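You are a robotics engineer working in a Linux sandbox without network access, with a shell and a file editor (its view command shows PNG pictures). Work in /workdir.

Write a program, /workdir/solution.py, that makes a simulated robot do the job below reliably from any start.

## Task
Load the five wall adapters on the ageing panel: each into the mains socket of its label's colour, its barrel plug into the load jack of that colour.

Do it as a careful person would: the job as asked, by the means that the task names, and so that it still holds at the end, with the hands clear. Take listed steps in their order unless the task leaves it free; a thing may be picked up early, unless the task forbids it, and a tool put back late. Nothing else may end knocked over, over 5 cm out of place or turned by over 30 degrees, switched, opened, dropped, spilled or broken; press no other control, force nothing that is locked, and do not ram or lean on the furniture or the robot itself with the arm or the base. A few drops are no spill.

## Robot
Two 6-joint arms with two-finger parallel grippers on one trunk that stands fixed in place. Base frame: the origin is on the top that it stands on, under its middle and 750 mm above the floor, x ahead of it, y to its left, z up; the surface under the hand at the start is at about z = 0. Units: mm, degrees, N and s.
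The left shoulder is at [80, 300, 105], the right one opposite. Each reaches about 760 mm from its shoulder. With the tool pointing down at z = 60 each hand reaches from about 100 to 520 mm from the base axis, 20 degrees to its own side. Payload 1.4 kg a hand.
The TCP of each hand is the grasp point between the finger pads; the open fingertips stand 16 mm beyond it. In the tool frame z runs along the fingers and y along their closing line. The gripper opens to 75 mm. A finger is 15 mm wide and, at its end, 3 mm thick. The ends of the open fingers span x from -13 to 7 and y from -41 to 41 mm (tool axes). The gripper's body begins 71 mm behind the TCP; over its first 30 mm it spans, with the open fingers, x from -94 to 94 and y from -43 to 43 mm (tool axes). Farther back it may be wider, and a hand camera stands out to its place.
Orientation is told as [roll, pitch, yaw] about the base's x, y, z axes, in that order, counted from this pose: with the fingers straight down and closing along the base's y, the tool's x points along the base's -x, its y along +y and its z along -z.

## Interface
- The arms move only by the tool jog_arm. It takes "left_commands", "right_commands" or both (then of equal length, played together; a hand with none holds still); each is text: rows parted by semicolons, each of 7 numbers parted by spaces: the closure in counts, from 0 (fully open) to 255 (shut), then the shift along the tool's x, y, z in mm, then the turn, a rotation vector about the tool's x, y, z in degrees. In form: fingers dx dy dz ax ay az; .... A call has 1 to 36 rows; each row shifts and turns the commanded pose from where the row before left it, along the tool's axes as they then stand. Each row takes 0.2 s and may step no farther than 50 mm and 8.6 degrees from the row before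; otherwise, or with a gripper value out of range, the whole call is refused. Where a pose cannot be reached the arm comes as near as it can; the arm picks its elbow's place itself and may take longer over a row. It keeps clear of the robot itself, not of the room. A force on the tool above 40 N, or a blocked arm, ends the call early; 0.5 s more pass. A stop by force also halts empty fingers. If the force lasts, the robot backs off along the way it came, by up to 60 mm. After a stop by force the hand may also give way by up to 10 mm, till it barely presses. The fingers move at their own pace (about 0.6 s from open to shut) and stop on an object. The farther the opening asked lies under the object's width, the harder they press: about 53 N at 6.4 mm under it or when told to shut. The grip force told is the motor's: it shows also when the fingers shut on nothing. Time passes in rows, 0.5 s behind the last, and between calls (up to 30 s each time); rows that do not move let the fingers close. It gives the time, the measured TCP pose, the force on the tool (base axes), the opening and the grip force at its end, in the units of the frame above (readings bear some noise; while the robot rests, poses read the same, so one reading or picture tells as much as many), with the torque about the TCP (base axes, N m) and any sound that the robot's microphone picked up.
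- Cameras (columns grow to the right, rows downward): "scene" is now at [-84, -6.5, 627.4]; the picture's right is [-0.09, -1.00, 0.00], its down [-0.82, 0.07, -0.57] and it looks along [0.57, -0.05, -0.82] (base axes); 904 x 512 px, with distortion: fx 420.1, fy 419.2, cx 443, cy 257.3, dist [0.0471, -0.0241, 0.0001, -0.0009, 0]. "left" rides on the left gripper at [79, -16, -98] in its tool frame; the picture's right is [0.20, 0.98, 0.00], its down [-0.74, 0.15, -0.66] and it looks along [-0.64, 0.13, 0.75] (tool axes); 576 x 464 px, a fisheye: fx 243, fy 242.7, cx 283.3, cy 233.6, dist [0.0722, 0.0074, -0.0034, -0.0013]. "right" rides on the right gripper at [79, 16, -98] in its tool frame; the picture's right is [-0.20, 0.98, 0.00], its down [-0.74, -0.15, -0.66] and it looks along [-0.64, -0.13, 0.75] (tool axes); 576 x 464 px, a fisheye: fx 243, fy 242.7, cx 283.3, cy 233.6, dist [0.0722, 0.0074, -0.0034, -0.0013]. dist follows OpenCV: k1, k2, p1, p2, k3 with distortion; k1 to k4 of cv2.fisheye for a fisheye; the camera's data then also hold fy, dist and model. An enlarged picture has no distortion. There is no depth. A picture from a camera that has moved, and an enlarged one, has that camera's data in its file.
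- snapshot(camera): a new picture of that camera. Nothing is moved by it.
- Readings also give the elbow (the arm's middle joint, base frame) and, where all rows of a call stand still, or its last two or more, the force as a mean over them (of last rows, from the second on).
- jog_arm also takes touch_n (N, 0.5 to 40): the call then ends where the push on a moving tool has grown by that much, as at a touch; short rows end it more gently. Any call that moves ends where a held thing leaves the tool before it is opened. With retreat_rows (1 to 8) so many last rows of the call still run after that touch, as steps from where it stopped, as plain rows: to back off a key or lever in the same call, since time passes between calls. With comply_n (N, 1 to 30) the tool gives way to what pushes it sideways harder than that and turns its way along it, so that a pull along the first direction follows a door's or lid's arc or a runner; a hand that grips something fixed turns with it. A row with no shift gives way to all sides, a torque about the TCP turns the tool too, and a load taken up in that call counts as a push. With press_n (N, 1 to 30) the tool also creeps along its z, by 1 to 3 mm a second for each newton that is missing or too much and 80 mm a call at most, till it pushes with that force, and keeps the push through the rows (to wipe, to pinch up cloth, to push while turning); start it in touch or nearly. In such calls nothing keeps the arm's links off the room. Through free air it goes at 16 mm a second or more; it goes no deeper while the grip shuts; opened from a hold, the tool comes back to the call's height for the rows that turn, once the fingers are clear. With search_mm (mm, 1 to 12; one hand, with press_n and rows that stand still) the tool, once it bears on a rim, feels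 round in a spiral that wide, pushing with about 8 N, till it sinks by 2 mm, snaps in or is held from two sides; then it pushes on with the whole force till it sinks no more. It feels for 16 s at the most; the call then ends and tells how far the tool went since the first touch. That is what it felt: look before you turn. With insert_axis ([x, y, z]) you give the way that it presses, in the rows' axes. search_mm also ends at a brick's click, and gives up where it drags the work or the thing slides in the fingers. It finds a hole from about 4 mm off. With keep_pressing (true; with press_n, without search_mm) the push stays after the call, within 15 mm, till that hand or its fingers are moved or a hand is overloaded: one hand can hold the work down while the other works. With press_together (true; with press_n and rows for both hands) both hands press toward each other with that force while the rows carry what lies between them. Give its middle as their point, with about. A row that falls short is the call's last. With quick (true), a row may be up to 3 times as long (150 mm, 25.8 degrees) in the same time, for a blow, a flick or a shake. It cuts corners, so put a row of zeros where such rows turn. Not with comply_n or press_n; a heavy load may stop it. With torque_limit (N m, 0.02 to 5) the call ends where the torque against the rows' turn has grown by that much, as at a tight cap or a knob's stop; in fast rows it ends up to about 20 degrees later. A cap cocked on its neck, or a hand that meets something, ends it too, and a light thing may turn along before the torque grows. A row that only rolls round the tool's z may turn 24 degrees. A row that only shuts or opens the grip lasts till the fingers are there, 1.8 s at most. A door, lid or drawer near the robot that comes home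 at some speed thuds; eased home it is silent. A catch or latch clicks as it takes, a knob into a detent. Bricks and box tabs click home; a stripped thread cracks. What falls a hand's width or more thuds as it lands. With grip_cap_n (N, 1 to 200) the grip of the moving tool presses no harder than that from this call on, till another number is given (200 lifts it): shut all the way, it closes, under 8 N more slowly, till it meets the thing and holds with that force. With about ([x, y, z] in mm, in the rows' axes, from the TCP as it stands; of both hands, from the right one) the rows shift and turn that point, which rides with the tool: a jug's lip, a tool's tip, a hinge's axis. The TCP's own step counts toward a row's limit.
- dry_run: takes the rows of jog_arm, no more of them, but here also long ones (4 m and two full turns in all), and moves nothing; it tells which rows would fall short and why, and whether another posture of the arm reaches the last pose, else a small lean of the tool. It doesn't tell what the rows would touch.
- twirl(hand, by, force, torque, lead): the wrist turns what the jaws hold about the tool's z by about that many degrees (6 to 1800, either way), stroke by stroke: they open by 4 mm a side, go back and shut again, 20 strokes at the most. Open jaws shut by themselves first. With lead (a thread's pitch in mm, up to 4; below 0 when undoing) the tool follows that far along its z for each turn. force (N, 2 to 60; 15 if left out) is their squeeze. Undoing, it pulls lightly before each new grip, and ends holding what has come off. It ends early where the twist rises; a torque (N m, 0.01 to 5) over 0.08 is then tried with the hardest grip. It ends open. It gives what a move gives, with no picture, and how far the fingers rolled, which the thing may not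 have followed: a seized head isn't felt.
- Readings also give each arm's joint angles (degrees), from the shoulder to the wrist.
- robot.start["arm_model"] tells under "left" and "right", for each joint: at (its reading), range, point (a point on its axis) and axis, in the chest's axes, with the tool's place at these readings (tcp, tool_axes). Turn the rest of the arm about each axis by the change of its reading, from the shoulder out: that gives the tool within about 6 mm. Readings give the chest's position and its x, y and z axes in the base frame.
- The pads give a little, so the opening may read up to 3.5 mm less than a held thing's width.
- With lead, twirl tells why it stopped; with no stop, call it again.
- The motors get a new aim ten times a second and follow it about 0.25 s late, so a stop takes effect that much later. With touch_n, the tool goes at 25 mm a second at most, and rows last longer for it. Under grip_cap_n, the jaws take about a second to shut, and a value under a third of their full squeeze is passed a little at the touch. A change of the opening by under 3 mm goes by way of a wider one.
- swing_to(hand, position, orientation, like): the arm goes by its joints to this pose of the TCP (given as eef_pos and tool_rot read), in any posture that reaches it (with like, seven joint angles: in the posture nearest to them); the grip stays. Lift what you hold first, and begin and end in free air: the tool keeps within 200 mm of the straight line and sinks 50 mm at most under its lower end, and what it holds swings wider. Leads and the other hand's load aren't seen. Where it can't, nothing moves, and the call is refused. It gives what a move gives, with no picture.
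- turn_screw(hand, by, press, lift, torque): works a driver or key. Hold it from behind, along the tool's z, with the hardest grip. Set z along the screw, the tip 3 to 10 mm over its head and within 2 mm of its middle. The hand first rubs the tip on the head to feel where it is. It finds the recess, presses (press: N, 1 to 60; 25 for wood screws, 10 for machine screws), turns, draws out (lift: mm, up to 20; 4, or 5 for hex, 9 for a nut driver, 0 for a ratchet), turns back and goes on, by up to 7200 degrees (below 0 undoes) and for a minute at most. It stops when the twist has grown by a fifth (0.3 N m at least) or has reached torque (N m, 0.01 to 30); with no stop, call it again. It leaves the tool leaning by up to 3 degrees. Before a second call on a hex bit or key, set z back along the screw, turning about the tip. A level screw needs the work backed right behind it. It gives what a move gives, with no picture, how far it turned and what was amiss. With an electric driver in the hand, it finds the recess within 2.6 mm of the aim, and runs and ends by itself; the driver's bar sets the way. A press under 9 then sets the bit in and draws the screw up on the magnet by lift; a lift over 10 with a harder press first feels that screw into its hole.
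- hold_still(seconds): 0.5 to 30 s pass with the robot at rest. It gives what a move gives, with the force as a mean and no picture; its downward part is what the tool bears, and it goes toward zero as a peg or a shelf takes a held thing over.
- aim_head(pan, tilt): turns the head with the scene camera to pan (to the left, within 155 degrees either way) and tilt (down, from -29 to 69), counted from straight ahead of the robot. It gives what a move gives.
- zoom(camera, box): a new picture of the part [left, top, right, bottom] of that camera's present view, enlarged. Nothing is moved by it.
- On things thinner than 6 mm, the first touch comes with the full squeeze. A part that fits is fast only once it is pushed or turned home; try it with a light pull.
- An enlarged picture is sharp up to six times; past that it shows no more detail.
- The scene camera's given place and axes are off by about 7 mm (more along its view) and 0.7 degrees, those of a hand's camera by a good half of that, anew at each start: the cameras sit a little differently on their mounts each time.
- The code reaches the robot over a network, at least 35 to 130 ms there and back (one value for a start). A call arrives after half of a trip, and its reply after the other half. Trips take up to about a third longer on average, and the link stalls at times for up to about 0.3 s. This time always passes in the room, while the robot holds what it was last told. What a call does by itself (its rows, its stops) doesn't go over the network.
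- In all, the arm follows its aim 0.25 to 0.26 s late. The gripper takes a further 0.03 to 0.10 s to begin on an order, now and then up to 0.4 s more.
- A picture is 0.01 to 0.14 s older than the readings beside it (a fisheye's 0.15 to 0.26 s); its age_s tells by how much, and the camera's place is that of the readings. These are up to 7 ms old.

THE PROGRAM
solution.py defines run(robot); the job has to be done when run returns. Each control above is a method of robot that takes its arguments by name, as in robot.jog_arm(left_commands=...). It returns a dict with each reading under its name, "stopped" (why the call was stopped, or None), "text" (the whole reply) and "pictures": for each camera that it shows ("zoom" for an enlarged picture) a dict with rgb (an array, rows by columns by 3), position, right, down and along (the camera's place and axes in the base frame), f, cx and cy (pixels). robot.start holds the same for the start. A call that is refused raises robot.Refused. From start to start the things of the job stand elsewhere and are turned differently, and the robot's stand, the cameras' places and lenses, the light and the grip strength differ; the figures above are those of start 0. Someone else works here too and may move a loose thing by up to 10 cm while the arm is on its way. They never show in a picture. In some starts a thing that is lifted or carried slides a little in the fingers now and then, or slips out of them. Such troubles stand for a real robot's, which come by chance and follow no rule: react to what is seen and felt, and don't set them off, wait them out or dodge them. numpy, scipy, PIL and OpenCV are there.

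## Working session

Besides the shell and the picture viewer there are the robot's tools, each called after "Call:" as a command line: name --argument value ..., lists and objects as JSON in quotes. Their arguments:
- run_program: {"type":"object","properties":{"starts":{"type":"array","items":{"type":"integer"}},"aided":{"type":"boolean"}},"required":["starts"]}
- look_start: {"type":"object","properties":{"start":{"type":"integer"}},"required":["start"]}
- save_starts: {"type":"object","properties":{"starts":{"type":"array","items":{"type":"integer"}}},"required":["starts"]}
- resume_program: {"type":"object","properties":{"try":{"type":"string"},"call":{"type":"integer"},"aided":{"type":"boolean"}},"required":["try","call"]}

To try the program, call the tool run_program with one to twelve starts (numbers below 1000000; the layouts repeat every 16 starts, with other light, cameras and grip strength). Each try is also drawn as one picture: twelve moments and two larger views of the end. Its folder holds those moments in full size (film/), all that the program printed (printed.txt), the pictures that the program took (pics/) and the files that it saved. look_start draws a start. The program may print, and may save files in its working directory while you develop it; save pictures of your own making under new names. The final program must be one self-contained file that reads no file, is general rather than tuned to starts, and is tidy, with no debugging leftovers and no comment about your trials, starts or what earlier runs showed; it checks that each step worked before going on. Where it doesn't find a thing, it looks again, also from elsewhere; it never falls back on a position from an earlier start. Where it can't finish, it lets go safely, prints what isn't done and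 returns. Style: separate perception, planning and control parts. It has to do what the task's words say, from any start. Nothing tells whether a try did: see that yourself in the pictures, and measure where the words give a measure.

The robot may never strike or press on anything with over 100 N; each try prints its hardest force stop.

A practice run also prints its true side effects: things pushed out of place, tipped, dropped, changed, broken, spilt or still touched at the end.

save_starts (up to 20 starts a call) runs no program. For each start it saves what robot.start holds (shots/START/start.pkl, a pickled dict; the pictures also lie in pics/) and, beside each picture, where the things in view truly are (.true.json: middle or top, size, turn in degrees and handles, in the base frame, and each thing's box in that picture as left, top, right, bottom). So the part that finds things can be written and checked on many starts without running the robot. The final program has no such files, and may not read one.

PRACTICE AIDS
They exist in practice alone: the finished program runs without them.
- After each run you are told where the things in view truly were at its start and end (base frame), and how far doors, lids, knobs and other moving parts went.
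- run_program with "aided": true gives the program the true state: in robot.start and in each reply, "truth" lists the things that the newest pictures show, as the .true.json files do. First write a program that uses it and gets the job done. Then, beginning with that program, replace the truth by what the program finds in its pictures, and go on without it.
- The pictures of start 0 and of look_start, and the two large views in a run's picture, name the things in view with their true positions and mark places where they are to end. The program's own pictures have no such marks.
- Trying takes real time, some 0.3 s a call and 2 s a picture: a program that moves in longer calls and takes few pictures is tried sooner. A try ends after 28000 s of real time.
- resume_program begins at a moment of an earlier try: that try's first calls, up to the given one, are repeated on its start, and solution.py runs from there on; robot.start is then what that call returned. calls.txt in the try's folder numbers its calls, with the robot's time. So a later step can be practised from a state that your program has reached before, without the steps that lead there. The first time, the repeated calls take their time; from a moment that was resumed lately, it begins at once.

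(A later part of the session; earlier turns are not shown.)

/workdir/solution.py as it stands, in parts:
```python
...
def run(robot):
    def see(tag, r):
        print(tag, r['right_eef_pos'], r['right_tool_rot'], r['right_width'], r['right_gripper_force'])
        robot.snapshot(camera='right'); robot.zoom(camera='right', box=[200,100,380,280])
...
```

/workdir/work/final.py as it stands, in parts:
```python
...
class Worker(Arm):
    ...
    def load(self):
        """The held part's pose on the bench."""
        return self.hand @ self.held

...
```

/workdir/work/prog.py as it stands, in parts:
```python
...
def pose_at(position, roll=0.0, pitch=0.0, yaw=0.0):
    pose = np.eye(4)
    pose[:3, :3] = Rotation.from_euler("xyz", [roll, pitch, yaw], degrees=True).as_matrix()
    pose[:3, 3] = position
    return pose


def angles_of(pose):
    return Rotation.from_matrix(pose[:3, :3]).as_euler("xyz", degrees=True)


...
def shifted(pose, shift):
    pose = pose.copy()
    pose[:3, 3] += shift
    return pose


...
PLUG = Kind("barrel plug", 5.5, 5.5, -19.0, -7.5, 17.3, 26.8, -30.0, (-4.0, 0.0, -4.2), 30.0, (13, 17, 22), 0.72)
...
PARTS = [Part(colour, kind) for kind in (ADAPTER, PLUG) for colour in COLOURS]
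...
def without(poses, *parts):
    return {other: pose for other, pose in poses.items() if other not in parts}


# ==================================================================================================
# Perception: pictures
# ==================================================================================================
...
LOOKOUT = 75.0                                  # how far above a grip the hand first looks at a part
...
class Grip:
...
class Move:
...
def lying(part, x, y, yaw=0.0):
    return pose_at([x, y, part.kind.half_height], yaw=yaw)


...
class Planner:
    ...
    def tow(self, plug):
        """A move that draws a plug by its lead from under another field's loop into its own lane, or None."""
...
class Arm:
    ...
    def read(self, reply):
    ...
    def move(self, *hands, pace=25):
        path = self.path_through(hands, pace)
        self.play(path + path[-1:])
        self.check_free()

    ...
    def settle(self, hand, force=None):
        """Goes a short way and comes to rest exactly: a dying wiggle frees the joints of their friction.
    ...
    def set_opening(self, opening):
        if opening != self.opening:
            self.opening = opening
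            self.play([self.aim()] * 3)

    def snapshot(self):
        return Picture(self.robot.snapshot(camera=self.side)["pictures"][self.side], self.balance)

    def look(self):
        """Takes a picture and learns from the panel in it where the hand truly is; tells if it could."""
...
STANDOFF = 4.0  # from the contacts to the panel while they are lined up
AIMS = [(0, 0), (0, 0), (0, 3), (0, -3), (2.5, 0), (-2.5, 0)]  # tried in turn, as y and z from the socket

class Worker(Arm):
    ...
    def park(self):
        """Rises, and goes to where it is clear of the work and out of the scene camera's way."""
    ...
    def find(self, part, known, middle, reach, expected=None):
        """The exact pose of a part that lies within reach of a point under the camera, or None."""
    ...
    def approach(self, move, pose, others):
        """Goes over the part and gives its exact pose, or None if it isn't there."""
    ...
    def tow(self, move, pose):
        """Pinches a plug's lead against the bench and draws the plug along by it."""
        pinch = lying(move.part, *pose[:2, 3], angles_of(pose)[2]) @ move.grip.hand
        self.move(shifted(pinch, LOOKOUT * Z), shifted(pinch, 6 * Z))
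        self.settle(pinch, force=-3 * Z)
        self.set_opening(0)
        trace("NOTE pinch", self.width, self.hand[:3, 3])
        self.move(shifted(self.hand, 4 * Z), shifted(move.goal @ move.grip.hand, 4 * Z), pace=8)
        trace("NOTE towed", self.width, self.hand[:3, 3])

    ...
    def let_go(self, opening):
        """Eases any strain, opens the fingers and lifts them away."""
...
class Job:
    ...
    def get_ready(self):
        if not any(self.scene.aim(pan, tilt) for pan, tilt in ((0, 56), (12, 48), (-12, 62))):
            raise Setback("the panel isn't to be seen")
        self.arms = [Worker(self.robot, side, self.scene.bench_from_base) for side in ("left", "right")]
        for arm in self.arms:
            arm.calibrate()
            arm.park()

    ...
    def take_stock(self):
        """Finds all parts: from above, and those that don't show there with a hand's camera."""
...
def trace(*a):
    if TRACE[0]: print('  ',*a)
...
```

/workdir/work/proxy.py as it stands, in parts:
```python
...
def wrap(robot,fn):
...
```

View /workdir/work/m0.png

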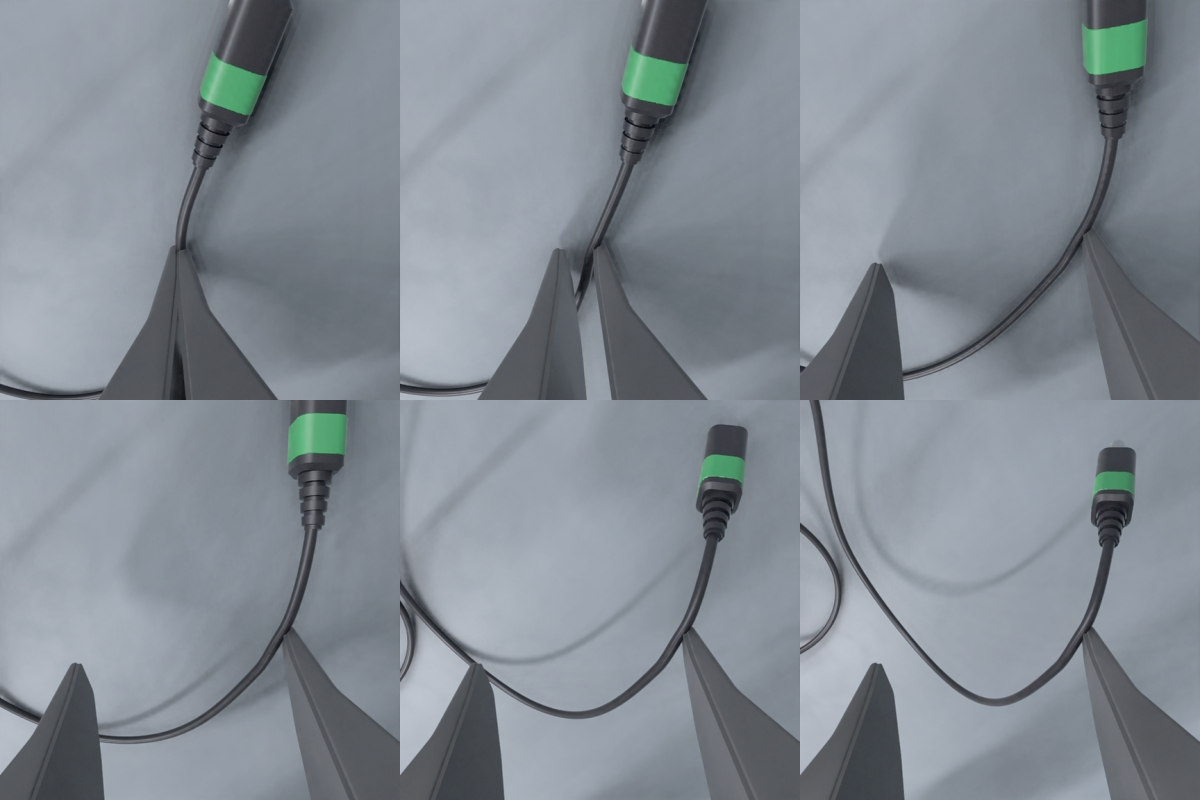

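```bash
cd /workdir/work; python3 - <<'E'
s=open('src/g_skills.py').read()
s=s.replace('''        self.settle(pinch, force=-3 * Z)
        self.set_opening(0)
''','''        self.settle(pinch, force=-3 * Z)
        self.set_opening(LEAD_PINCH)
''')
s=s.replace('''AIMS = [''','''LEAD_PINCH = 1.5  # an opening that holds a lead without crushing it into the pads
AIMS = [''')
open('src/g_skills.py','w').write(s)
E
python3 build.py; cat > tow_solution.py <<'E'
import sys; sys.path.insert(0,'/workdir/work')
import proxy,prog,random
import numpy as np
from prog import *
def run(robot):
    def test(p):
        rnd=random.Random(p.start['pictures']['scene']['f'])
        job=Job(p); job.get_ready(); job.take_stock()
        def truth(part,lead=False):
            T=p.snapshot(camera=arm.side)['truth']
            t=[t for t in T if part.colour in t['name'] and 'plug' in t['name']]
            l=[t for t in T if part.colour in t['name'] and 'lead' in t['name']]
            return (np.array(t[0]['centre']) if t else None),(np.array(l[0]['centre']) if l else None)
        def stuck(part):
            c,l=truth(part); return c is not None and c[2]>14
        plugs=[q for q in PARTS if q.kind is PLUG and q in job.poses and 60<abs(job.poses[q][1,3])<330]
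        n=0
        for plug in plugs:
            pose=job.poses[plug]; arm=job.arms[0 if pose[1,3]>0 else 1]; others=without(job.poses,plug,plug.partner)
            home=pose[0,3]
            try:
              for k in range(12):
                if n>=30: break
                grip=Grip(PLUG,0,-rnd.uniform(48,62),18,0)
                way=-25 if pose[0,3]>home-15 else 22
                m=Move(plug,arm,grip,pose,False)
                if k==0:
                    pose=arm.approach(m,pose,others)
                    if pose is None: break
                start=lying(plug,*pose[:2,3],angles_of(pose)[2])
                m.goal=lying(plug,pose[0,3]+way,pose[1,3],angles_of(pose)[2]*0.7+rnd.uniform(-5,5))
                prog.LEAD_PINCH=(0,1.2,2.1)[n%3]; n+=1
                arm.opening=grip.opening
                arm.tow(m,pose); w=arm.width; f=p.last[arm.side+'_gripper_force']
                arm.let_go(grip.opening)
                arm.move(shifted(m.goal@grip.hand,LOOKOUT*Z)); arm.look()
                T=p.truth; c=[t for k_,t in T.items() if plug.colour in k_ and 'plug' in k_][0]['centre']
                if c[2]>14:
                    prog.trace('RES',prog.LEAD_PINCH,w,f,'STUCK',c[2])
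                    low=m.goal@grip.hand; top=arm.hand
                    def wipe(d):
                        arm.move(shifted(low,6*Z)); arm.settle(low,force=-4*Z); arm.settle(low@pose_at(d),force=-4*Z); arm.settle(low,force=-4*Z); arm.move(arm.hand); arm.move(top)
                    for name,d in (('wipe_x',15*X),('wipe_y',12*Y)):
                        wipe(d); s=stuck(plug); prog.trace('REM',name,s)
                        if not s: break
                    else: return
                    pose=arm.find(plug,others,m.goal[:2,3],55,m.goal) if arm.look() or True else None
                else:
                    pose=arm.find(plug,others,m.goal[:2,3],55,m.goal)
                    prog.trace('RES',prog.LEAD_PINCH,w,f,'free',way,None if pose is None else round(pose[0,3]-start[0,3]))
                if pose is None: break
            except Setback as e:
                prog.trace('NOTE',e); arm.let_go(50)
            arm.park()
    proxy.wrap(robot,test)
E
cp tow_solution.py ../solution.py
```

```text
(no output)
```

Call:
run_program --starts '[2000,2001,2003,2004,2005,2007,2013,2014]' --aided true

```text
start 2000: the program ran to its end; ended at 458 s after 317 calls; force stops 0; side effects: none; picture: runs/043_start2000/film.png
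truly, at the start (base frame, mm): red-label adapter lead middle [250.0, 28.0, 4.0]; red-label wall adapter middle [335.0, 80.0, 13.0], turned -78.0 degrees; red-ring barrel plug middle [357.0, 25.0, 6.0], turned -78.0 degrees; yellow-label adapter lead middle [209.0, 183.0, 4.0]; yellow-label wall adapter middle [295.0, 235.0, 13.0], turned -79.0 degrees; yellow-ring barrel plug middle [316.0, 180.0, 6.0], turned -79.0 degrees; green-label adapter lead middle [185.0, -170.0, 4.0]; green-label wall adapter middle [282.0, -148.0, 13.0], turned -97.0 degrees; green-ring barrel plug middle [285.0, -207.0, 6.0], turned -97.0 degrees; blue-label adapter lead middle [228.0, -363.0, 4.0]; blue-label wall adapter middle [303.0, -297.0, 13.0], turned -68.0 degrees; blue-ring barrel plug middle [334.0, -347.0, 6.0], turned -68.0 degrees; white-label adapter lead middle [265.0, -93.0, 3.0]; white-label wall adapter middle [350.0, -51.0, 13.0], turned -75.0 degrees; white-ring barrel plug middle [375.0, -104.0, 6.0], turned -75.0 degrees; green terminal block middle [339.0, 443.0, 19.0], turned 0.0 degrees
truly, at the end (base frame, mm): red-label adapter lead middle [246.0, 49.0, 4.0]; red-label wall adapter middle [335.0, 83.0, 13.0], turned -81.0 degrees; red-ring barrel plug middle [353.0, 20.0, 6.0], turned -96.0 degrees; yellow-label adapter lead middle [190.0, 205.0, 4.0]; yellow-label wall adapter middle [295.0, 236.0, 13.0], turned -81.0 degrees; yellow-ring barrel plug middle [285.0, 192.0, 6.0], turned -82.0 degrees; green-label adapter lead middle [171.0, -168.0, 4.0]; green-label wall adapter middle [282.0, -148.0, 13.0], turned -97.0 degrees; green-ring barrel plug middle [259.0, -218.0, 6.0], turned -98.0 degrees; blue-label adapter lead middle [227.0, -357.0,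 3.0]; blue-label wall adapter middle [294.0, -268.0, 13.0], turned -65.0 degrees; blue-ring barrel plug middle [334.0, -347.0, 6.0], turned -68.0 degrees; white-label adapter lead middle [265.0, -93.0, 3.0]; white-label wall adapter middle [350.0, -51.0, 13.0], turned -75.0 degrees; white-ring barrel plug middle [375.0, -104.0, 6.0], turned -75.0 degrees; green terminal block middle [339.0, 443.0, 19.0], turned 0.0 degrees
real 766s cpu 53s calls 318

start 2001: the program ran to its end; ended at 295 s after 199 calls; force stops 0; side effects: none; picture: runs/043_start2001/film.png
truly, at the start (base frame, mm): red-label adapter lead middle [214.0, 111.0, 4.0]; red-label wall adapter middle [300.0, 163.0, 13.0], turned -78.0 degrees; red-ring barrel plug middle [321.0, 108.0, 6.0], turned -78.0 degrees; yellow-label adapter lead middle [211.0, 307.0, 4.0]; yellow-label wall adapter middle [307.0, 275.0, 13.0], turned -128.0 degrees; yellow-ring barrel plug middle [279.0, 223.0, 6.0], turned -128.0 degrees; green-label adapter lead middle [227.0, -128.0, 4.0]; green-label wall adapter middle [324.0, -106.0, 13.0], turned -97.0 degrees; green-ring barrel plug middle [328.0, -164.0, 6.0], turned -97.0 degrees; blue-label adapter lead middle [264.0, -337.0, 4.0]; blue-label wall adapter middle [329.0, -261.0, 13.0], turned -61.0 degrees; blue-ring barrel plug middle [367.0, -307.0, 6.0], turned -61.0 degrees; white-label adapter lead middle [233.0, -8.0, 4.0]; white-label wall adapter middle [323.0, 35.0, 13.0], turned -84.0 degrees; white-ring barrel plug middle [339.0, -21.0, 6.0], turned -84.0 degrees; green terminal block middle [339.0, 493.0, 19.0], turned 0.0 degrees
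truly, at the end (base frame, mm): red-label adapter lead middle [186.0, 103.0, 5.0]; red-label wall adapter middle [300.0, 165.0, 13.0], turned -80.0 degrees; red-ring barrel plug middle [257.0, 92.0, 6.0], turned -48.0 degrees; yellow-label adapter lead middle [210.0, 307.0, 4.0]; yellow-label wall adapter middle [307.0, 275.0, 13.0], turned -128.0 degrees; yellow-ring barrel plug middle [277.0, 223.0, 6.0], turned -123.0 degrees; green-label adapter lead middle [225.0, -120.0, 4.0]; green-label wall adapter middle [324.0, -106.0, 13.0], turned -97.0 degrees; green-ring barrel plug middle [318.0, -182.0, 6.0], turned -119.0 degrees; blue-label adapter lead middle [244.0, -315.0, 3.0]; blue-label wall adapter middle [329.0, -260.0, 13.0], turned -62.0 degrees; blue-ring barrel plug middle [339.0, -290.0, 6.0], turned -82.0 degrees; white-label adapter lead middle [233.0, -8.0, 4.0]; white-label wall adapter middle [323.0, 35.0, 13.0], turned -84.0 degrees; white-ring barrel plug middle [339.0, -21.0, 6.0], turned -84.0 degrees; green terminal block middle [339.0, 493.0, 19.0], turned 0.0 degrees
real 487s cpu 46s calls 200

start 2003: the program ran to its end; ended at 446 s after 296 calls; force stops 0; side effects: none; picture: runs/043_start2003/film.png
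truly, at the start (base frame, mm): red-label adapter lead middle [265.0, 177.0, 4.0]; red-label wall adapter middle [350.0, 230.0, 13.0], turned -78.0 degrees; red-ring barrel plug middle [373.0, 175.0, 6.0], turned -78.0 degrees; yellow-label adapter lead middle [256.0, 315.0, 4.0]; yellow-label wall adapter middle [350.0, 349.0, 13.0], turned -90.0 degrees; yellow-ring barrel plug middle [361.0, 291.0, 6.0], turned -90.0 degrees; green-label adapter lead middle [197.0, -79.0, 4.0]; green-label wall adapter middle [289.0, -41.0, 13.0], turned -87.0 degrees; green-ring barrel plug middle [302.0, -99.0, 6.0], turned -87.0 degrees; blue-label adapter lead middle [235.0, -252.0, 4.0]; blue-label wall adapter middle [321.0, -202.0, 13.0], turned -79.0 degrees; blue-ring barrel plug middle [342.0, -257.0, 6.0], turned -79.0 degrees; white-label adapter lead middle [232.0, 13.0, 3.0]; white-label wall adapter middle [304.0, 74.0, 13.0], turned -61.0 degrees; white-ring barrel plug middle [341.0, 28.0, 6.0], turned -61.0 degrees; burn-in chart middle [619.0, 237.0, 94.0], turned -86.0 degrees
truly, at the end (base frame, mm): red-label adapter lead middle [245.0, 199.0, 4.0]; red-label wall adapter middle [350.0, 229.0, 13.0], turned -78.0 degrees; red-ring barrel plug middle [340.0, 176.0, 6.0], turned -86.0 degrees; yellow-label adapter lead middle [251.0, 323.0, 4.0]; yellow-label wall adapter middle [350.0, 349.0, 13.0], turned -90.0 degrees; yellow-ring barrel plug middle [351.0, 309.0, 6.0], turned -83.0 degrees; green-label adapter lead middle [182.0, -94.0, 7.0]; green-label wall adapter middle [289.0, -41.0, 13.0], turned -87.0 degrees; green-ring barrel plug middle [270.0, -125.0, 9.0], turned -95.0 degrees; blue-label adapter lead middle [230.0, -249.0, 4.0]; blue-label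 wall adapter middle [321.0, -202.0, 13.0], turned -79.0 degrees; blue-ring barrel plug middle [333.0, -271.0, 6.0], turned -104.0 degrees; white-label adapter lead middle [232.0, 13.0, 3.0]; white-label wall adapter middle [304.0, 74.0, 13.0], turned -61.0 degrees; white-ring barrel plug middle [341.0, 28.0, 6.0], turned -61.0 degrees; green terminal block middle [339.0, 543.0, 19.0], turned 0.0 degrees
real 747s cpu 78s calls 297

start 2004: the program ran to its end; ended at 345 s after 242 calls; force stops 0; side effects: none; picture: runs/043_start2004/film.png
truly, at the start (base frame, mm): red-label adapter lead middle [217.0, 23.0, 4.0]; red-label wall adapter middle [294.0, 87.0, 13.0], turned -70.0 degrees; red-ring barrel plug middle [324.0, 36.0, 6.0], turned -70.0 degrees; yellow-label adapter lead middle [214.0, 156.0, 4.0]; yellow-label wall adapter middle [302.0, 204.0, 13.0], turned -81.0 degrees; yellow-ring barrel plug middle [321.0, 148.0, 6.0], turned -81.0 degrees; green-label adapter lead middle [193.0, -199.0, 4.0]; green-label wall adapter middle [276.0, -144.0, 13.0], turned -76.0 degrees; green-ring barrel plug middle [300.0, -198.0, 6.0], turned -76.0 degrees; blue-label adapter lead middle [190.0, -327.0, 4.0]; blue-label wall adapter middle [287.0, -304.0, 13.0], turned -97.0 degrees; blue-ring barrel plug middle [291.0, -363.0, 6.0], turned -97.0 degrees; white-label adapter lead middle [213.0, -49.0, 4.0]; white-label wall adapter middle [309.0, -22.0, 13.0], turned -94.0 degrees; white-ring barrel plug middle [316.0, -80.0, 6.0], turned -94.0 degrees; green terminal block middle [339.0, 443.0, 19.0], turned 0.0 degrees
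truly, at the end (base frame, mm): red-label adapter lead middle [217.0, 22.0, 4.0]; red-label wall adapter middle [294.0, 87.0, 13.0], turned -70.0 degrees; red-ring barrel plug middle [323.0, 35.0, 6.0], turned -67.0 degrees; yellow-label adapter lead middle [204.0, 184.0, 13.0]; yellow-label wall adapter middle [309.0, 189.0, 18.0], turned 158.0 degrees; yellow-ring barrel plug middle [289.0, 136.0, 8.0], turned -89.0 degrees; green-label adapter lead middle [177.0, -194.0, 3.0]; green-label wall adapter middle [271.0, -150.0, 13.0], turned -70.0 degrees; green-ring barrel plug middle [277.0, -200.0, 6.0], turned -86.0 degrees; blue-label adapter lead middle [183.0, -322.0, 3.0]; blue-label wall adapter middle [289.0, -288.0, 13.0], turned -70.0 degrees; blue-ring barrel plug middle [271.0, -362.0, 6.0], turned -100.0 degrees; white-label adapter lead middle [213.0, -50.0, 4.0]; white-label wall adapter middle [308.0, -24.0, 13.0], turned -93.0 degrees; white-ring barrel plug middle [316.0, -80.0, 6.0], turned -94.0 degrees; green terminal block middle [339.0, 443.0, 19.0], turned 0.0 degrees
real 578s cpu 41s calls 243

start 2005: the program ran to its end; ended at 427 s after 283 calls; force stops 0; side effects: none; picture: runs/043_start2005/film.png
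truly, at the start (base frame, mm): red-label adapter lead middle [250.0, 88.0, 4.0]; red-label wall adapter middle [346.0, 114.0, 13.0], turned -95.0 degrees; red-ring barrel plug middle [352.0, 56.0, 6.0], turned -95.0 degrees; yellow-label adapter lead middle [253.0, 313.0, 4.0]; yellow-label wall adapter middle [349.0, 285.0, 13.0], turned -126.0 degrees; yellow-ring barrel plug middle [324.0, 232.0, 6.0], turned -126.0 degrees; green-label adapter lead middle [258.0, -201.0, 4.0]; green-label wall adapter middle [341.0, -145.0, 13.0], turned -76.0 degrees; green-ring barrel plug middle [365.0, -199.0, 6.0], turned -76.0 degrees; blue-label adapter lead middle [200.0, -362.0, 4.0]; blue-label wall adapter middle [262.0, -284.0, 13.0], turned -58.0 degrees; blue-ring barrel plug middle [301.0, -328.0, 6.0], turned -58.0 degrees; white-label adapter lead middle [220.0, -77.0, 4.0]; white-label wall adapter middle [297.0, -13.0, 13.0], turned -70.0 degrees; white-ring barrel plug middle [327.0, -63.0, 6.0], turned -70.0 degrees; green terminal block middle [339.0, 443.0, 19.0], turned 0.0 degrees
truly, at the end (base frame, mm): red-label adapter lead middle [245.0, 94.0, 4.0]; red-label wall adapter middle [346.0, 114.0, 13.0], turned -95.0 degrees; red-ring barrel plug middle [342.0, 53.0, 6.0], turned -99.0 degrees; yellow-label adapter lead middle [243.0, 293.0, 4.0]; yellow-label wall adapter middle [349.0, 285.0, 13.0], turned -126.0 degrees; yellow-ring barrel plug middle [317.0, 237.0, 6.0], turned -88.0 degrees; green-label adapter lead middle [253.0, -185.0, 4.0]; green-label wall adapter middle [343.0, -143.0, 13.0], turned -74.0 degrees; green-ring barrel plug middle [355.0, -203.0, 6.0], turned -101.0 degrees; blue-label adapter lead middle [176.0, -336.0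, 4.0]; blue-label wall adapter middle [261.0, -273.0, 13.0], turned -70.0 degrees; blue-ring barrel plug middle [277.0, -326.0, 6.0], turned -80.0 degrees; white-label adapter lead middle [220.0, -77.0, 4.0]; white-label wall adapter middle [297.0, -13.0, 13.0], turned -70.0 degrees; white-ring barrel plug middle [327.0, -63.0, 6.0], turned -70.0 degrees; green terminal block middle [339.0, 443.0, 19.0], turned 0.0 degrees
real 698s cpu 72s calls 284

start 2007: the program ran to its end; ended at 266 s after 197 calls; force stops 0; side effects: yellow ageing lead is still touched; picture: runs/043_start2007/film.png
truly, at the start (base frame, mm): red-label adapter lead middle [243.0, 110.0, 4.0]; red-label wall adapter middle [339.0, 136.0, 13.0], turned -94.0 degrees; red-ring barrel plug middle [345.0, 78.0, 6.0], turned -94.0 degrees; yellow-label adapter lead middle [219.0, 208.0, 4.0]; yellow-label wall adapter middle [302.0, 263.0, 13.0], turned -76.0 degrees; yellow-ring barrel plug middle [326.0, 209.0, 6.0], turned -76.0 degrees; green-label adapter lead middle [233.0, -175.0, 4.0]; green-label wall adapter middle [328.0, -144.0, 13.0], turned -92.0 degrees; green-ring barrel plug middle [337.0, -203.0, 6.0], turned -92.0 degrees; blue-label adapter lead middle [253.0, -328.0, 4.0]; blue-label wall adapter middle [352.0, -309.0, 13.0], turned -99.0 degrees; blue-ring barrel plug middle [353.0, -368.0, 6.0], turned -99.0 degrees; white-label adapter lead middle [262.0, -74.0, 4.0]; white-label wall adapter middle [358.0, -44.0, 13.0], turned -92.0 degrees; white-ring barrel plug middle [366.0, -102.0, 6.0], turned -92.0 degrees; green terminal block middle [339.0, 443.0, 19.0], turned 0.0 degrees
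truly, at the end (base frame, mm): red-label adapter lead middle [229.0, 124.0, 4.0]; red-label wall adapter middle [339.0, 137.0, 13.0], turned -97.0 degrees; red-ring barrel plug middle [318.0, 82.0, 6.0], turned -100.0 degrees; yellow-label adapter lead middle [213.0, 231.0, 32.0]; yellow-label wall adapter middle [302.0, 263.0, 13.0], turned -76.0 degrees; yellow-ring barrel plug middle [299.0, 234.0, 35.0], turned -91.0 degrees; green-label adapter lead middle [233.0, -175.0, 4.0]; green-label wall adapter middle [328.0, -144.0, 13.0], turned -92.0 degrees; green-ring barrel plug middle [337.0, -203.0, 6.0], turned -92.0 degrees; blue-label adapter lead middle [253.0, -328.0, 4.0]; blue-label wall adapter middle [352.0, -309.0, 13.0], turned -99.0 degrees; blue-ring barrel plug middle [353.0, -368.0, 6.0], turned -99.0 degrees; white-label adapter lead middle [262.0, -74.0, 4.0]; white-label wall adapter middle [358.0, -44.0, 13.0], turned -92.0 degrees; white-ring barrel plug middle [366.0, -102.0, 6.0], turned -92.0 degrees; copper rod coil middle [275.0, 445.0, 23.0], turned -90.0 degrees
real 457s cpu 22s calls 198

start 2013: the program ran to its end; ended at 461 s after 321 calls; force stops 0; side effects: none; picture: runs/043_start2013/film.png
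truly, at the start (base frame, mm): red-label adapter lead middle [255.0, 150.0, 4.0]; red-label wall adapter middle [346.0, 191.0, 13.0], turned -85.0 degrees; red-ring barrel plug middle [361.0, 134.0, 6.0], turned -85.0 degrees; yellow-label adapter lead middle [162.0, 316.0, 4.0]; yellow-label wall adapter middle [259.0, 339.0, 13.0], turned -96.0 degrees; yellow-ring barrel plug middle [263.0, 281.0, 6.0], turned -96.0 degrees; green-label adapter lead middle [242.0, -83.0, 4.0]; green-label wall adapter middle [340.0, -65.0, 13.0], turned -99.0 degrees; green-ring barrel plug middle [341.0, -124.0, 6.0], turned -99.0 degrees; blue-label adapter lead middle [257.0, -210.0, 4.0]; blue-label wall adapter middle [357.0, -201.0, 13.0], turned -105.0 degrees; blue-ring barrel plug middle [352.0, -260.0, 6.0], turned -105.0 degrees; white-label adapter lead middle [259.0, 23.0, 4.0]; white-label wall adapter middle [355.0, 51.0, 13.0], turned -94.0 degrees; white-ring barrel plug middle [362.0, -7.0, 6.0], turned -94.0 degrees; burn-in chart middle [624.0, 211.0, 94.0], turned -83.0 degrees
truly, at the end (base frame, mm): red-label adapter lead middle [235.0, 171.0, 4.0]; red-label wall adapter middle [346.0, 191.0, 13.0], turned -86.0 degrees; red-ring barrel plug middle [324.0, 143.0, 6.0], turned -88.0 degrees; yellow-label adapter lead middle [162.0, 316.0, 4.0]; yellow-label wall adapter middle [259.0, 339.0, 13.0], turned -96.0 degrees; yellow-ring barrel plug middle [263.0, 281.0, 6.0], turned -96.0 degrees; green-label adapter lead middle [239.0, -81.0, 4.0]; green-label wall adapter middle [340.0, -65.0, 13.0], turned -99.0 degrees; green-ring barrel plug middle [334.0, -133.0, 6.0], turned -103.0 degrees; blue-label adapter lead middle [236.0, -227.0, 4.0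]; blue-label wall adapter middle [336.0, -202.0, 13.0], turned -96.0 degrees; blue-ring barrel plug middle [330.0, -290.0, 6.0], turned -112.0 degrees; white-label adapter lead middle [259.0, 23.0, 4.0]; white-label wall adapter middle [355.0, 51.0, 13.0], turned -94.0 degrees; white-ring barrel plug middle [362.0, -7.0, 6.0], turned -94.0 degrees; green terminal block middle [339.0, 543.0, 19.0], turned 0.0 degrees
real 792s cpu 76s calls 322

start 2014: the program ran to its end; ended at 407 s after 272 calls; force stops 0; side effects: none; picture: runs/043_start2014/film.png
truly, at the start (base frame, mm): red-label adapter lead middle [195.0, 126.0, 4.0]; red-label wall adapter middle [274.0, 187.0, 13.0], turned -72.0 degrees; red-ring barrel plug middle [302.0, 135.0, 6.0], turned -72.0 degrees; yellow-label adapter lead middle [256.0, 327.0, 4.0]; yellow-label wall adapter middle [334.0, 389.0, 13.0], turned -71.0 degrees; yellow-ring barrel plug middle [362.0, 337.0, 6.0], turned -71.0 degrees; green-label adapter lead middle [234.0, -105.0, 4.0]; green-label wall adapter middle [330.0, -80.0, 13.0], turned -94.0 degrees; green-ring barrel plug middle [336.0, -139.0, 6.0], turned -94.0 degrees; blue-label adapter lead middle [261.0, -255.0, 4.0]; blue-label wall adapter middle [354.0, -218.0, 13.0], turned -88.0 degrees; blue-ring barrel plug middle [366.0, -276.0, 6.0], turned -88.0 degrees; white-label adapter lead middle [225.0, -27.0, 4.0]; white-label wall adapter middle [298.0, 41.0, 13.0], turned -66.0 degrees; white-ring barrel plug middle [331.0, -8.0, 6.0], turned -66.0 degrees; burn-in chart middle [622.0, 224.0, 94.0], turned -93.0 degrees
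truly, at the end (base frame, mm): red-label adapter lead middle [231.0, 321.0, 6.0]; red-label wall adapter middle [289.0, 227.0, 13.0], turned -154.0 degrees; red-ring barrel plug middle [261.0, 351.0, 7.0], turned -11.0 degrees; yellow-label adapter lead middle [249.0, 347.0, 4.0]; yellow-label wall adapter middle [335.0, 393.0, 13.0], turned -75.0 degrees; yellow-ring barrel plug middle [354.0, 349.0, 6.0], turned -94.0 degrees; green-label adapter lead middle [222.0, -155.0, 5.0]; green-label wall adapter middle [330.0, -80.0, 13.0], turned -94.0 degrees; green-ring barrel plug middle [282.0, -277.0, 9.0], turned -123.0 degrees; blue-label adapter lead middle [250.0, -245.0, 3.0]; blue-label wall adapter middle [359.0, -220.0, 13.0], turned -93.0 degrees; blue-ring barrel plug middle [342.0, -285.0, 6.0], turned -98.0 degrees; white-label adapter lead middle [225.0, -27.0, 4.0]; white-label wall adapter middle [298.0, 41.0, 13.0], turned -66.0 degrees; white-ring barrel plug middle [331.0, -8.0, 6.0], turned -66.0 degrees; green terminal block middle [339.0, 543.0, 19.0], turned 0.0 degrees
real 726s cpu 76s calls 273
```

```bash
cd /workdir; cat > work/t_tow.py <<'E'
import glob,sys,collections,re
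st=collections.defaultdict(list)
for f in sorted(glob.glob(f'runs/{sys.argv[1]}_*/trace.txt')):
    z=None
    for l in open(f):
        w=l.split()
        if 'NOTE pinch' in l: z=float(w[-1].strip(']') or w[-2])
        if len(w)>1 and w[1]=='RES':
            if w[5]=='STUCK': print(f[5:18],l.strip(),z); st[w[2]].append('STUCK')
            else: st[w[2]].append(f'{float(w[4]):.0f}N:'+('?' if w[7]=='None' else f'{int(w[7])/int(w[6]):.1f}'))
        if len(w)>1 and w[1] in('REM','PRINT'): print(f[5:18],l.strip()[:200])
for k,v in st.items(): print(k,len(v),v.count('STUCK'),' '.join(v))
E
python3 work/t_tow.py 043; grep -h "NOTE" runs/043*/trace.txt | grep -v "pinch\|towed" | cut -c1-120 | head -20
```

```text
043_start2001 [119] RES 1.2 0.1 54.7 STUCK 27.0 15.46
043_start2001 [126] REM wipe_x False
043_start2003 [236] RES 0 0.1 52.6 STUCK 31.0 12.71
043_start2003 [243] REM wipe_x False
043_start2004 [184] RES 1.2 0.1 50.2 STUCK 22.0 15.12
043_start2004 [191] REM wipe_x False
043_start2007 [183] RES 1.2 0.0 49.6 STUCK 42.0 14.09
043_start2007 [190] REM wipe_x True
043_start2007 [197] REM wipe_y True
0 56 1 51N:0.9 48N:1.0 48N:1.0 41N:? 53N:0.9 53N:0.9 51N:0.8 52N:0.9 49N:-0.8 53N:1.0 60N:0.9 59N:0.8 51N:1.0 54N:1.0 57N:1.0 57N:0.8 54N:0.9 55N:1.0 55N:0.9 52N:0.9 STUCK 57N:0.8 42N:0.0 51N:0.9 49N:0.9 54N:0.9 54N:0.9 41N:? 52N:1.0 48N:0.8 50N:0.8 55N:0.9 50N:0.9 55N:1.1 42N:? 55N:0.8 53N:1.0 57N:0.9 51N:0.9 49N:0.9 57N:0.9 55N:0.9 50N:0.8 54N:0.8 53N:1.0 54N:0.9 54N:0.8 51N:0.9 52N:0.9 41N:-0.0 54N:0.8 52N:1.0 50N:0.8 58N:0.0 51N:0.9 58N:?
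1.2 55 3 53N:0.8 51N:1.0 53N:0.8 48N:0.9 48N:0.9 50N:1.0 51N:0.9 53N:0.9 59N:0.8 52N:0.9 STUCK 52N:1.5 44N:? 57N:0.9 49N:1.0 58N:0.9 53N:0.9 48N:0.9 55N:0.7 51N:0.9 55N:? 42N:? 50N:1.0 50N:0.8 47N:0.7 STUCK 54N:0.4 50N:0.9 48N:0.9 55N:0.9 55N:0.9 54N:0.9 48N:0.1 52N:0.8 56N:0.9 57N:0.8 57N:0.8 57N:0.8 STUCK 52N:0.8 52N:1.0 47N:1.0 55N:0.9 50N:0.9 54N:1.0 54N:0.8 53N:0.9 55N:2.0 51N:0.7 51N:1.0 52N:0.7 47N:0.8 55N:0.9 50N:1.0 58N:0.9
2.1 43 0 4N:0.9 6N:0.8 3N:0.5 7N:0.8 5N:1.0 5N:0.7 8N:0.8 4N:0.8 7N:0.9 5N:0.8 5N:0.9 6N:0.8 4N:0.8 56N:0.9 8N:0.8 4N:0.9 7N:0.8 4N:0.9 0N:-0.0 6N:1.0 3N:1.0 5N:0.9 7N:0.9 4N:0.8 55N:0.5 4N:0.8 4N:0.8 5N:0.8 5N:0.8 5N:0.9 3N:1.0 4N:0.8 6N:0.8 4N:0.9 6N:1.7 4N:0.8 4N:0.9 5N:0.9 8N:? 44N:0.9 6N:0.7 20N:0.8 0N:0.6
[302] NOTE the right arm was held up: out of reach
[313] NOTE the right arm was held up: stopped in row 6 (right hand): the held thing left the tool; the commanded pose is
[139] NOTE the left arm was held up: out of reach
[170] NOTE the right arm was held up: out of reach
[93] NOTE the left arm was held up: stopped in row 3 (left hand): the held thing left the tool; the commanded pose is no
[184] NOTE the left arm was held up: stopped in row 3 (left hand): the held thing left the tool; the commanded pose is n
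[238] NOTE the right arm was held up: stopped in row 2 (right hand): the held thing left the tool; the commanded pose is
[62] NOTE the left arm was held up: stopped in row 3 (left hand): the held thing left the tool; the commanded pose is no
[279] NOTE the right arm was held up: out of reach
[165] NOTE the left arm was held up: out of reach
[195] NOTE the right arm was held up: out of reach
[63] NOTE the left arm was held up: stopped in row 3 (left hand): the held thing left the tool; the commanded pose is no
[122] NOTE the left hand is caught on something
[188] NOTE the right arm was held up: stopped in row 3 (right hand): the held thing left the tool; the commanded pose is
```

```bash
cd /workdir; python3 - <<'E'
import glob,pickle
for f in sorted(glob.glob('runs/043_*/log.pkl')):
    L=pickle.load(open(f,'rb'))
    for i,(n,kw,r) in enumerate(L):
        if 'left the tool' in (r.get('stopped') or ''):
            side='left' if 'left_commands' in kw else 'right'
            p=L[i-1][2]
            print(f[9:18],i,kw[side+'_commands'].split()[0],'before',p[side+'_width'],p[side+'_gripper_force'],p[side+'_eef_pos'],'after',r[side+'_width'],r[side+'_gripper_force'],r[side+'_eef_pos'])
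import re,collections
z=collections.defaultdict(list)
for f in sorted(glob.glob('runs/043_*/trace.txt')):
    ls=[l for l in open(f) if 'NOTE' in l or 'RES' in l]
    for a,b in zip(ls,ls[1:]):
        if 'NOTE pinch' in a:
            v=[float(x) for x in re.findall(r'-?\d+\.\d*',a)]
            z['left' if 'left the' in b else 'ok'].append(v[-1])
import numpy as np
for k,v in z.items(): print(k,np.percentile(v,[0,10,50,90,100]).round(1))
E
```

```text
start2000 313 248 before 22.8 52.6 [266.4, -323.8, 27.0] after 1.5 0.1 [252.1, -319.9, 27.7]
start2003 93 248 before 47.0 0.1 [283.6, 174.5, 17.8] after 2.7 3.7 [283.3, 173.0, 18.0]
start2003 184 248 before 47.3 0.1 [289.5, 294.6, 17.5] after 2.7 3.2 [289.4, 294.8, 17.5]
start2004 238 248 before 46.8 0.2 [227.9, -317.4, 18.9] after 2.9 2.6 [230.0, -314.6, 20.4]
start2005 62 248 before 0.1 55.1 [292.0, 57.7, 18.2] after 2.6 5.3 [290.6, 58.0, 18.3]
start2014 63 248 before 47.3 0.1 [238.8, 121.6, 18.5] after 2.3 3.3 [239.1, 122.1, 18.6]
start2014 188 248 before 46.7 0.1 [259.6, -166.1, 17.7] after 3.1 3.2 [259.9, -165.8, 17.6]
ok [12.7 13.6 14.9 15.8 40.3]
left [14.9 16.  20.4 24.8 25.9]
```

```bash
cd /workdir; python3 - <<'E'
import glob,re,collections
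h=collections.Counter(); n=0
for f in sorted(glob.glob('runs/0[23]*_*/trace.txt')):
    n+=1
    for l in open(f):
        m=re.match(r'\[(\d+)\] MOVE (\w+) barrel plug (\w+) \[(.*?)\] (\S+) -> \[(.*?)\] (\S+)',l)
        if m:
            yaw=float(m[5]); h[int(yaw//30)*30]+=1
            if yaw>70 or yaw<-130: print(f[5:19],l.strip()[:110])
print(n,sorted(h.items()))
E
grep -h "RES 2.1" runs/043*/trace.txt | awk '$5>15'; python3 -c "
import pickle; m=pickle.load(open('/workdir/shots/0/start.pkl','rb'))['arm_model']; print(m['left']['range'])"
```

```text
021_start43/tr [75] MOVE blue barrel plug right [-117. -156.] 154.0 -> [-120. -144.] -20.0 grip 0.0 0.0 8.0 0.0 0.0 *
032_start70/tr [686] MOVE white barrel plug right [-120. -47.] 164.0 -> [-100. -240.] 0.0 grip -10.0 -3.0 4.0 0.0 0.0
036_start224/t [779] MOVE white barrel plug right [-310. -109.] 138.0 -> [-190. -180.] 0.0 grip 10.0 8.0 8.0 0.0 0.0
037_start310/t [662] MOVE blue barrel plug right [-173. -206.] 76.0 -> [-109. -96.] 38.0 grip 0 -90 22 0 0.0
037_start316/t [310] MOVE white barrel plug right [-74. -52.] -169.0 -> [-100. -240.] 80.0 grip 25.0 0.0 8.0 180.0 0.0
038_start406/t [695] MOVE blue barrel plug right [-174. -207.] 77.0 -> [-110. -96.] 39.0 grip 0 -90 22 0 0.0
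038_start406/t [713] MOVE blue barrel plug right [-173. -207.] 77.0 -> [-110. -96.] 39.0 grip 0 -90 22 0 0.0
039_start499/t [1077] MOVE white barrel plug right [-115. -253.] 158.0 -> [-100. -260.] -35.0 grip -10.0 0.0 8.0 180.0 0.0 *
039_start499/t [1146] MOVE white barrel plug right [-94. -254.] 126.0 -> [-120. -248.] -20.0 grip 20.0 8.0 4.0 0.0 0.0 *
039_start499/t [1208] MOVE white barrel plug right [-122. -248.] 166.0 -> [-130. -240.] -35.0 grip 0.0 8.0 4.0 180.0 0.0 *
039_start499/t [1492] MOVE blue barrel plug right [-121. -145.] 146.0 -> [-120. -144.] -20.0 grip 10.0 8.0 4.0 0.0 0.0 *
039_start510/t [732] MOVE green barrel plug right [-124. 22.] 76.0 -> [-17. -30.] 0.0 grip 30.0 0.0 8.0 0.0 0.0 *
54 [(-180, 1), (-150, 2), (-120, 28), (-90, 34), (-60, 74), (-30, 184), (0, 93), (30, 64), (60, 6), (120, 3), (150, 4)]
[228] RES 2.1 0.1 56.4 free -25 -22
[230] RES 2.1 34.6 55.3 free 22 12
[101] RES 2.1 0.4 44.4 free 22 19
[228] RES 2.1 4.4 20.2 free 22 18
[[-148.0, 173.0], [-88.0, 118.0], [0.0, 0.0], [2.0, 175.0], [-88.0, 88.0], [2.0, 178.0], [-118.0, 118.0]]
```

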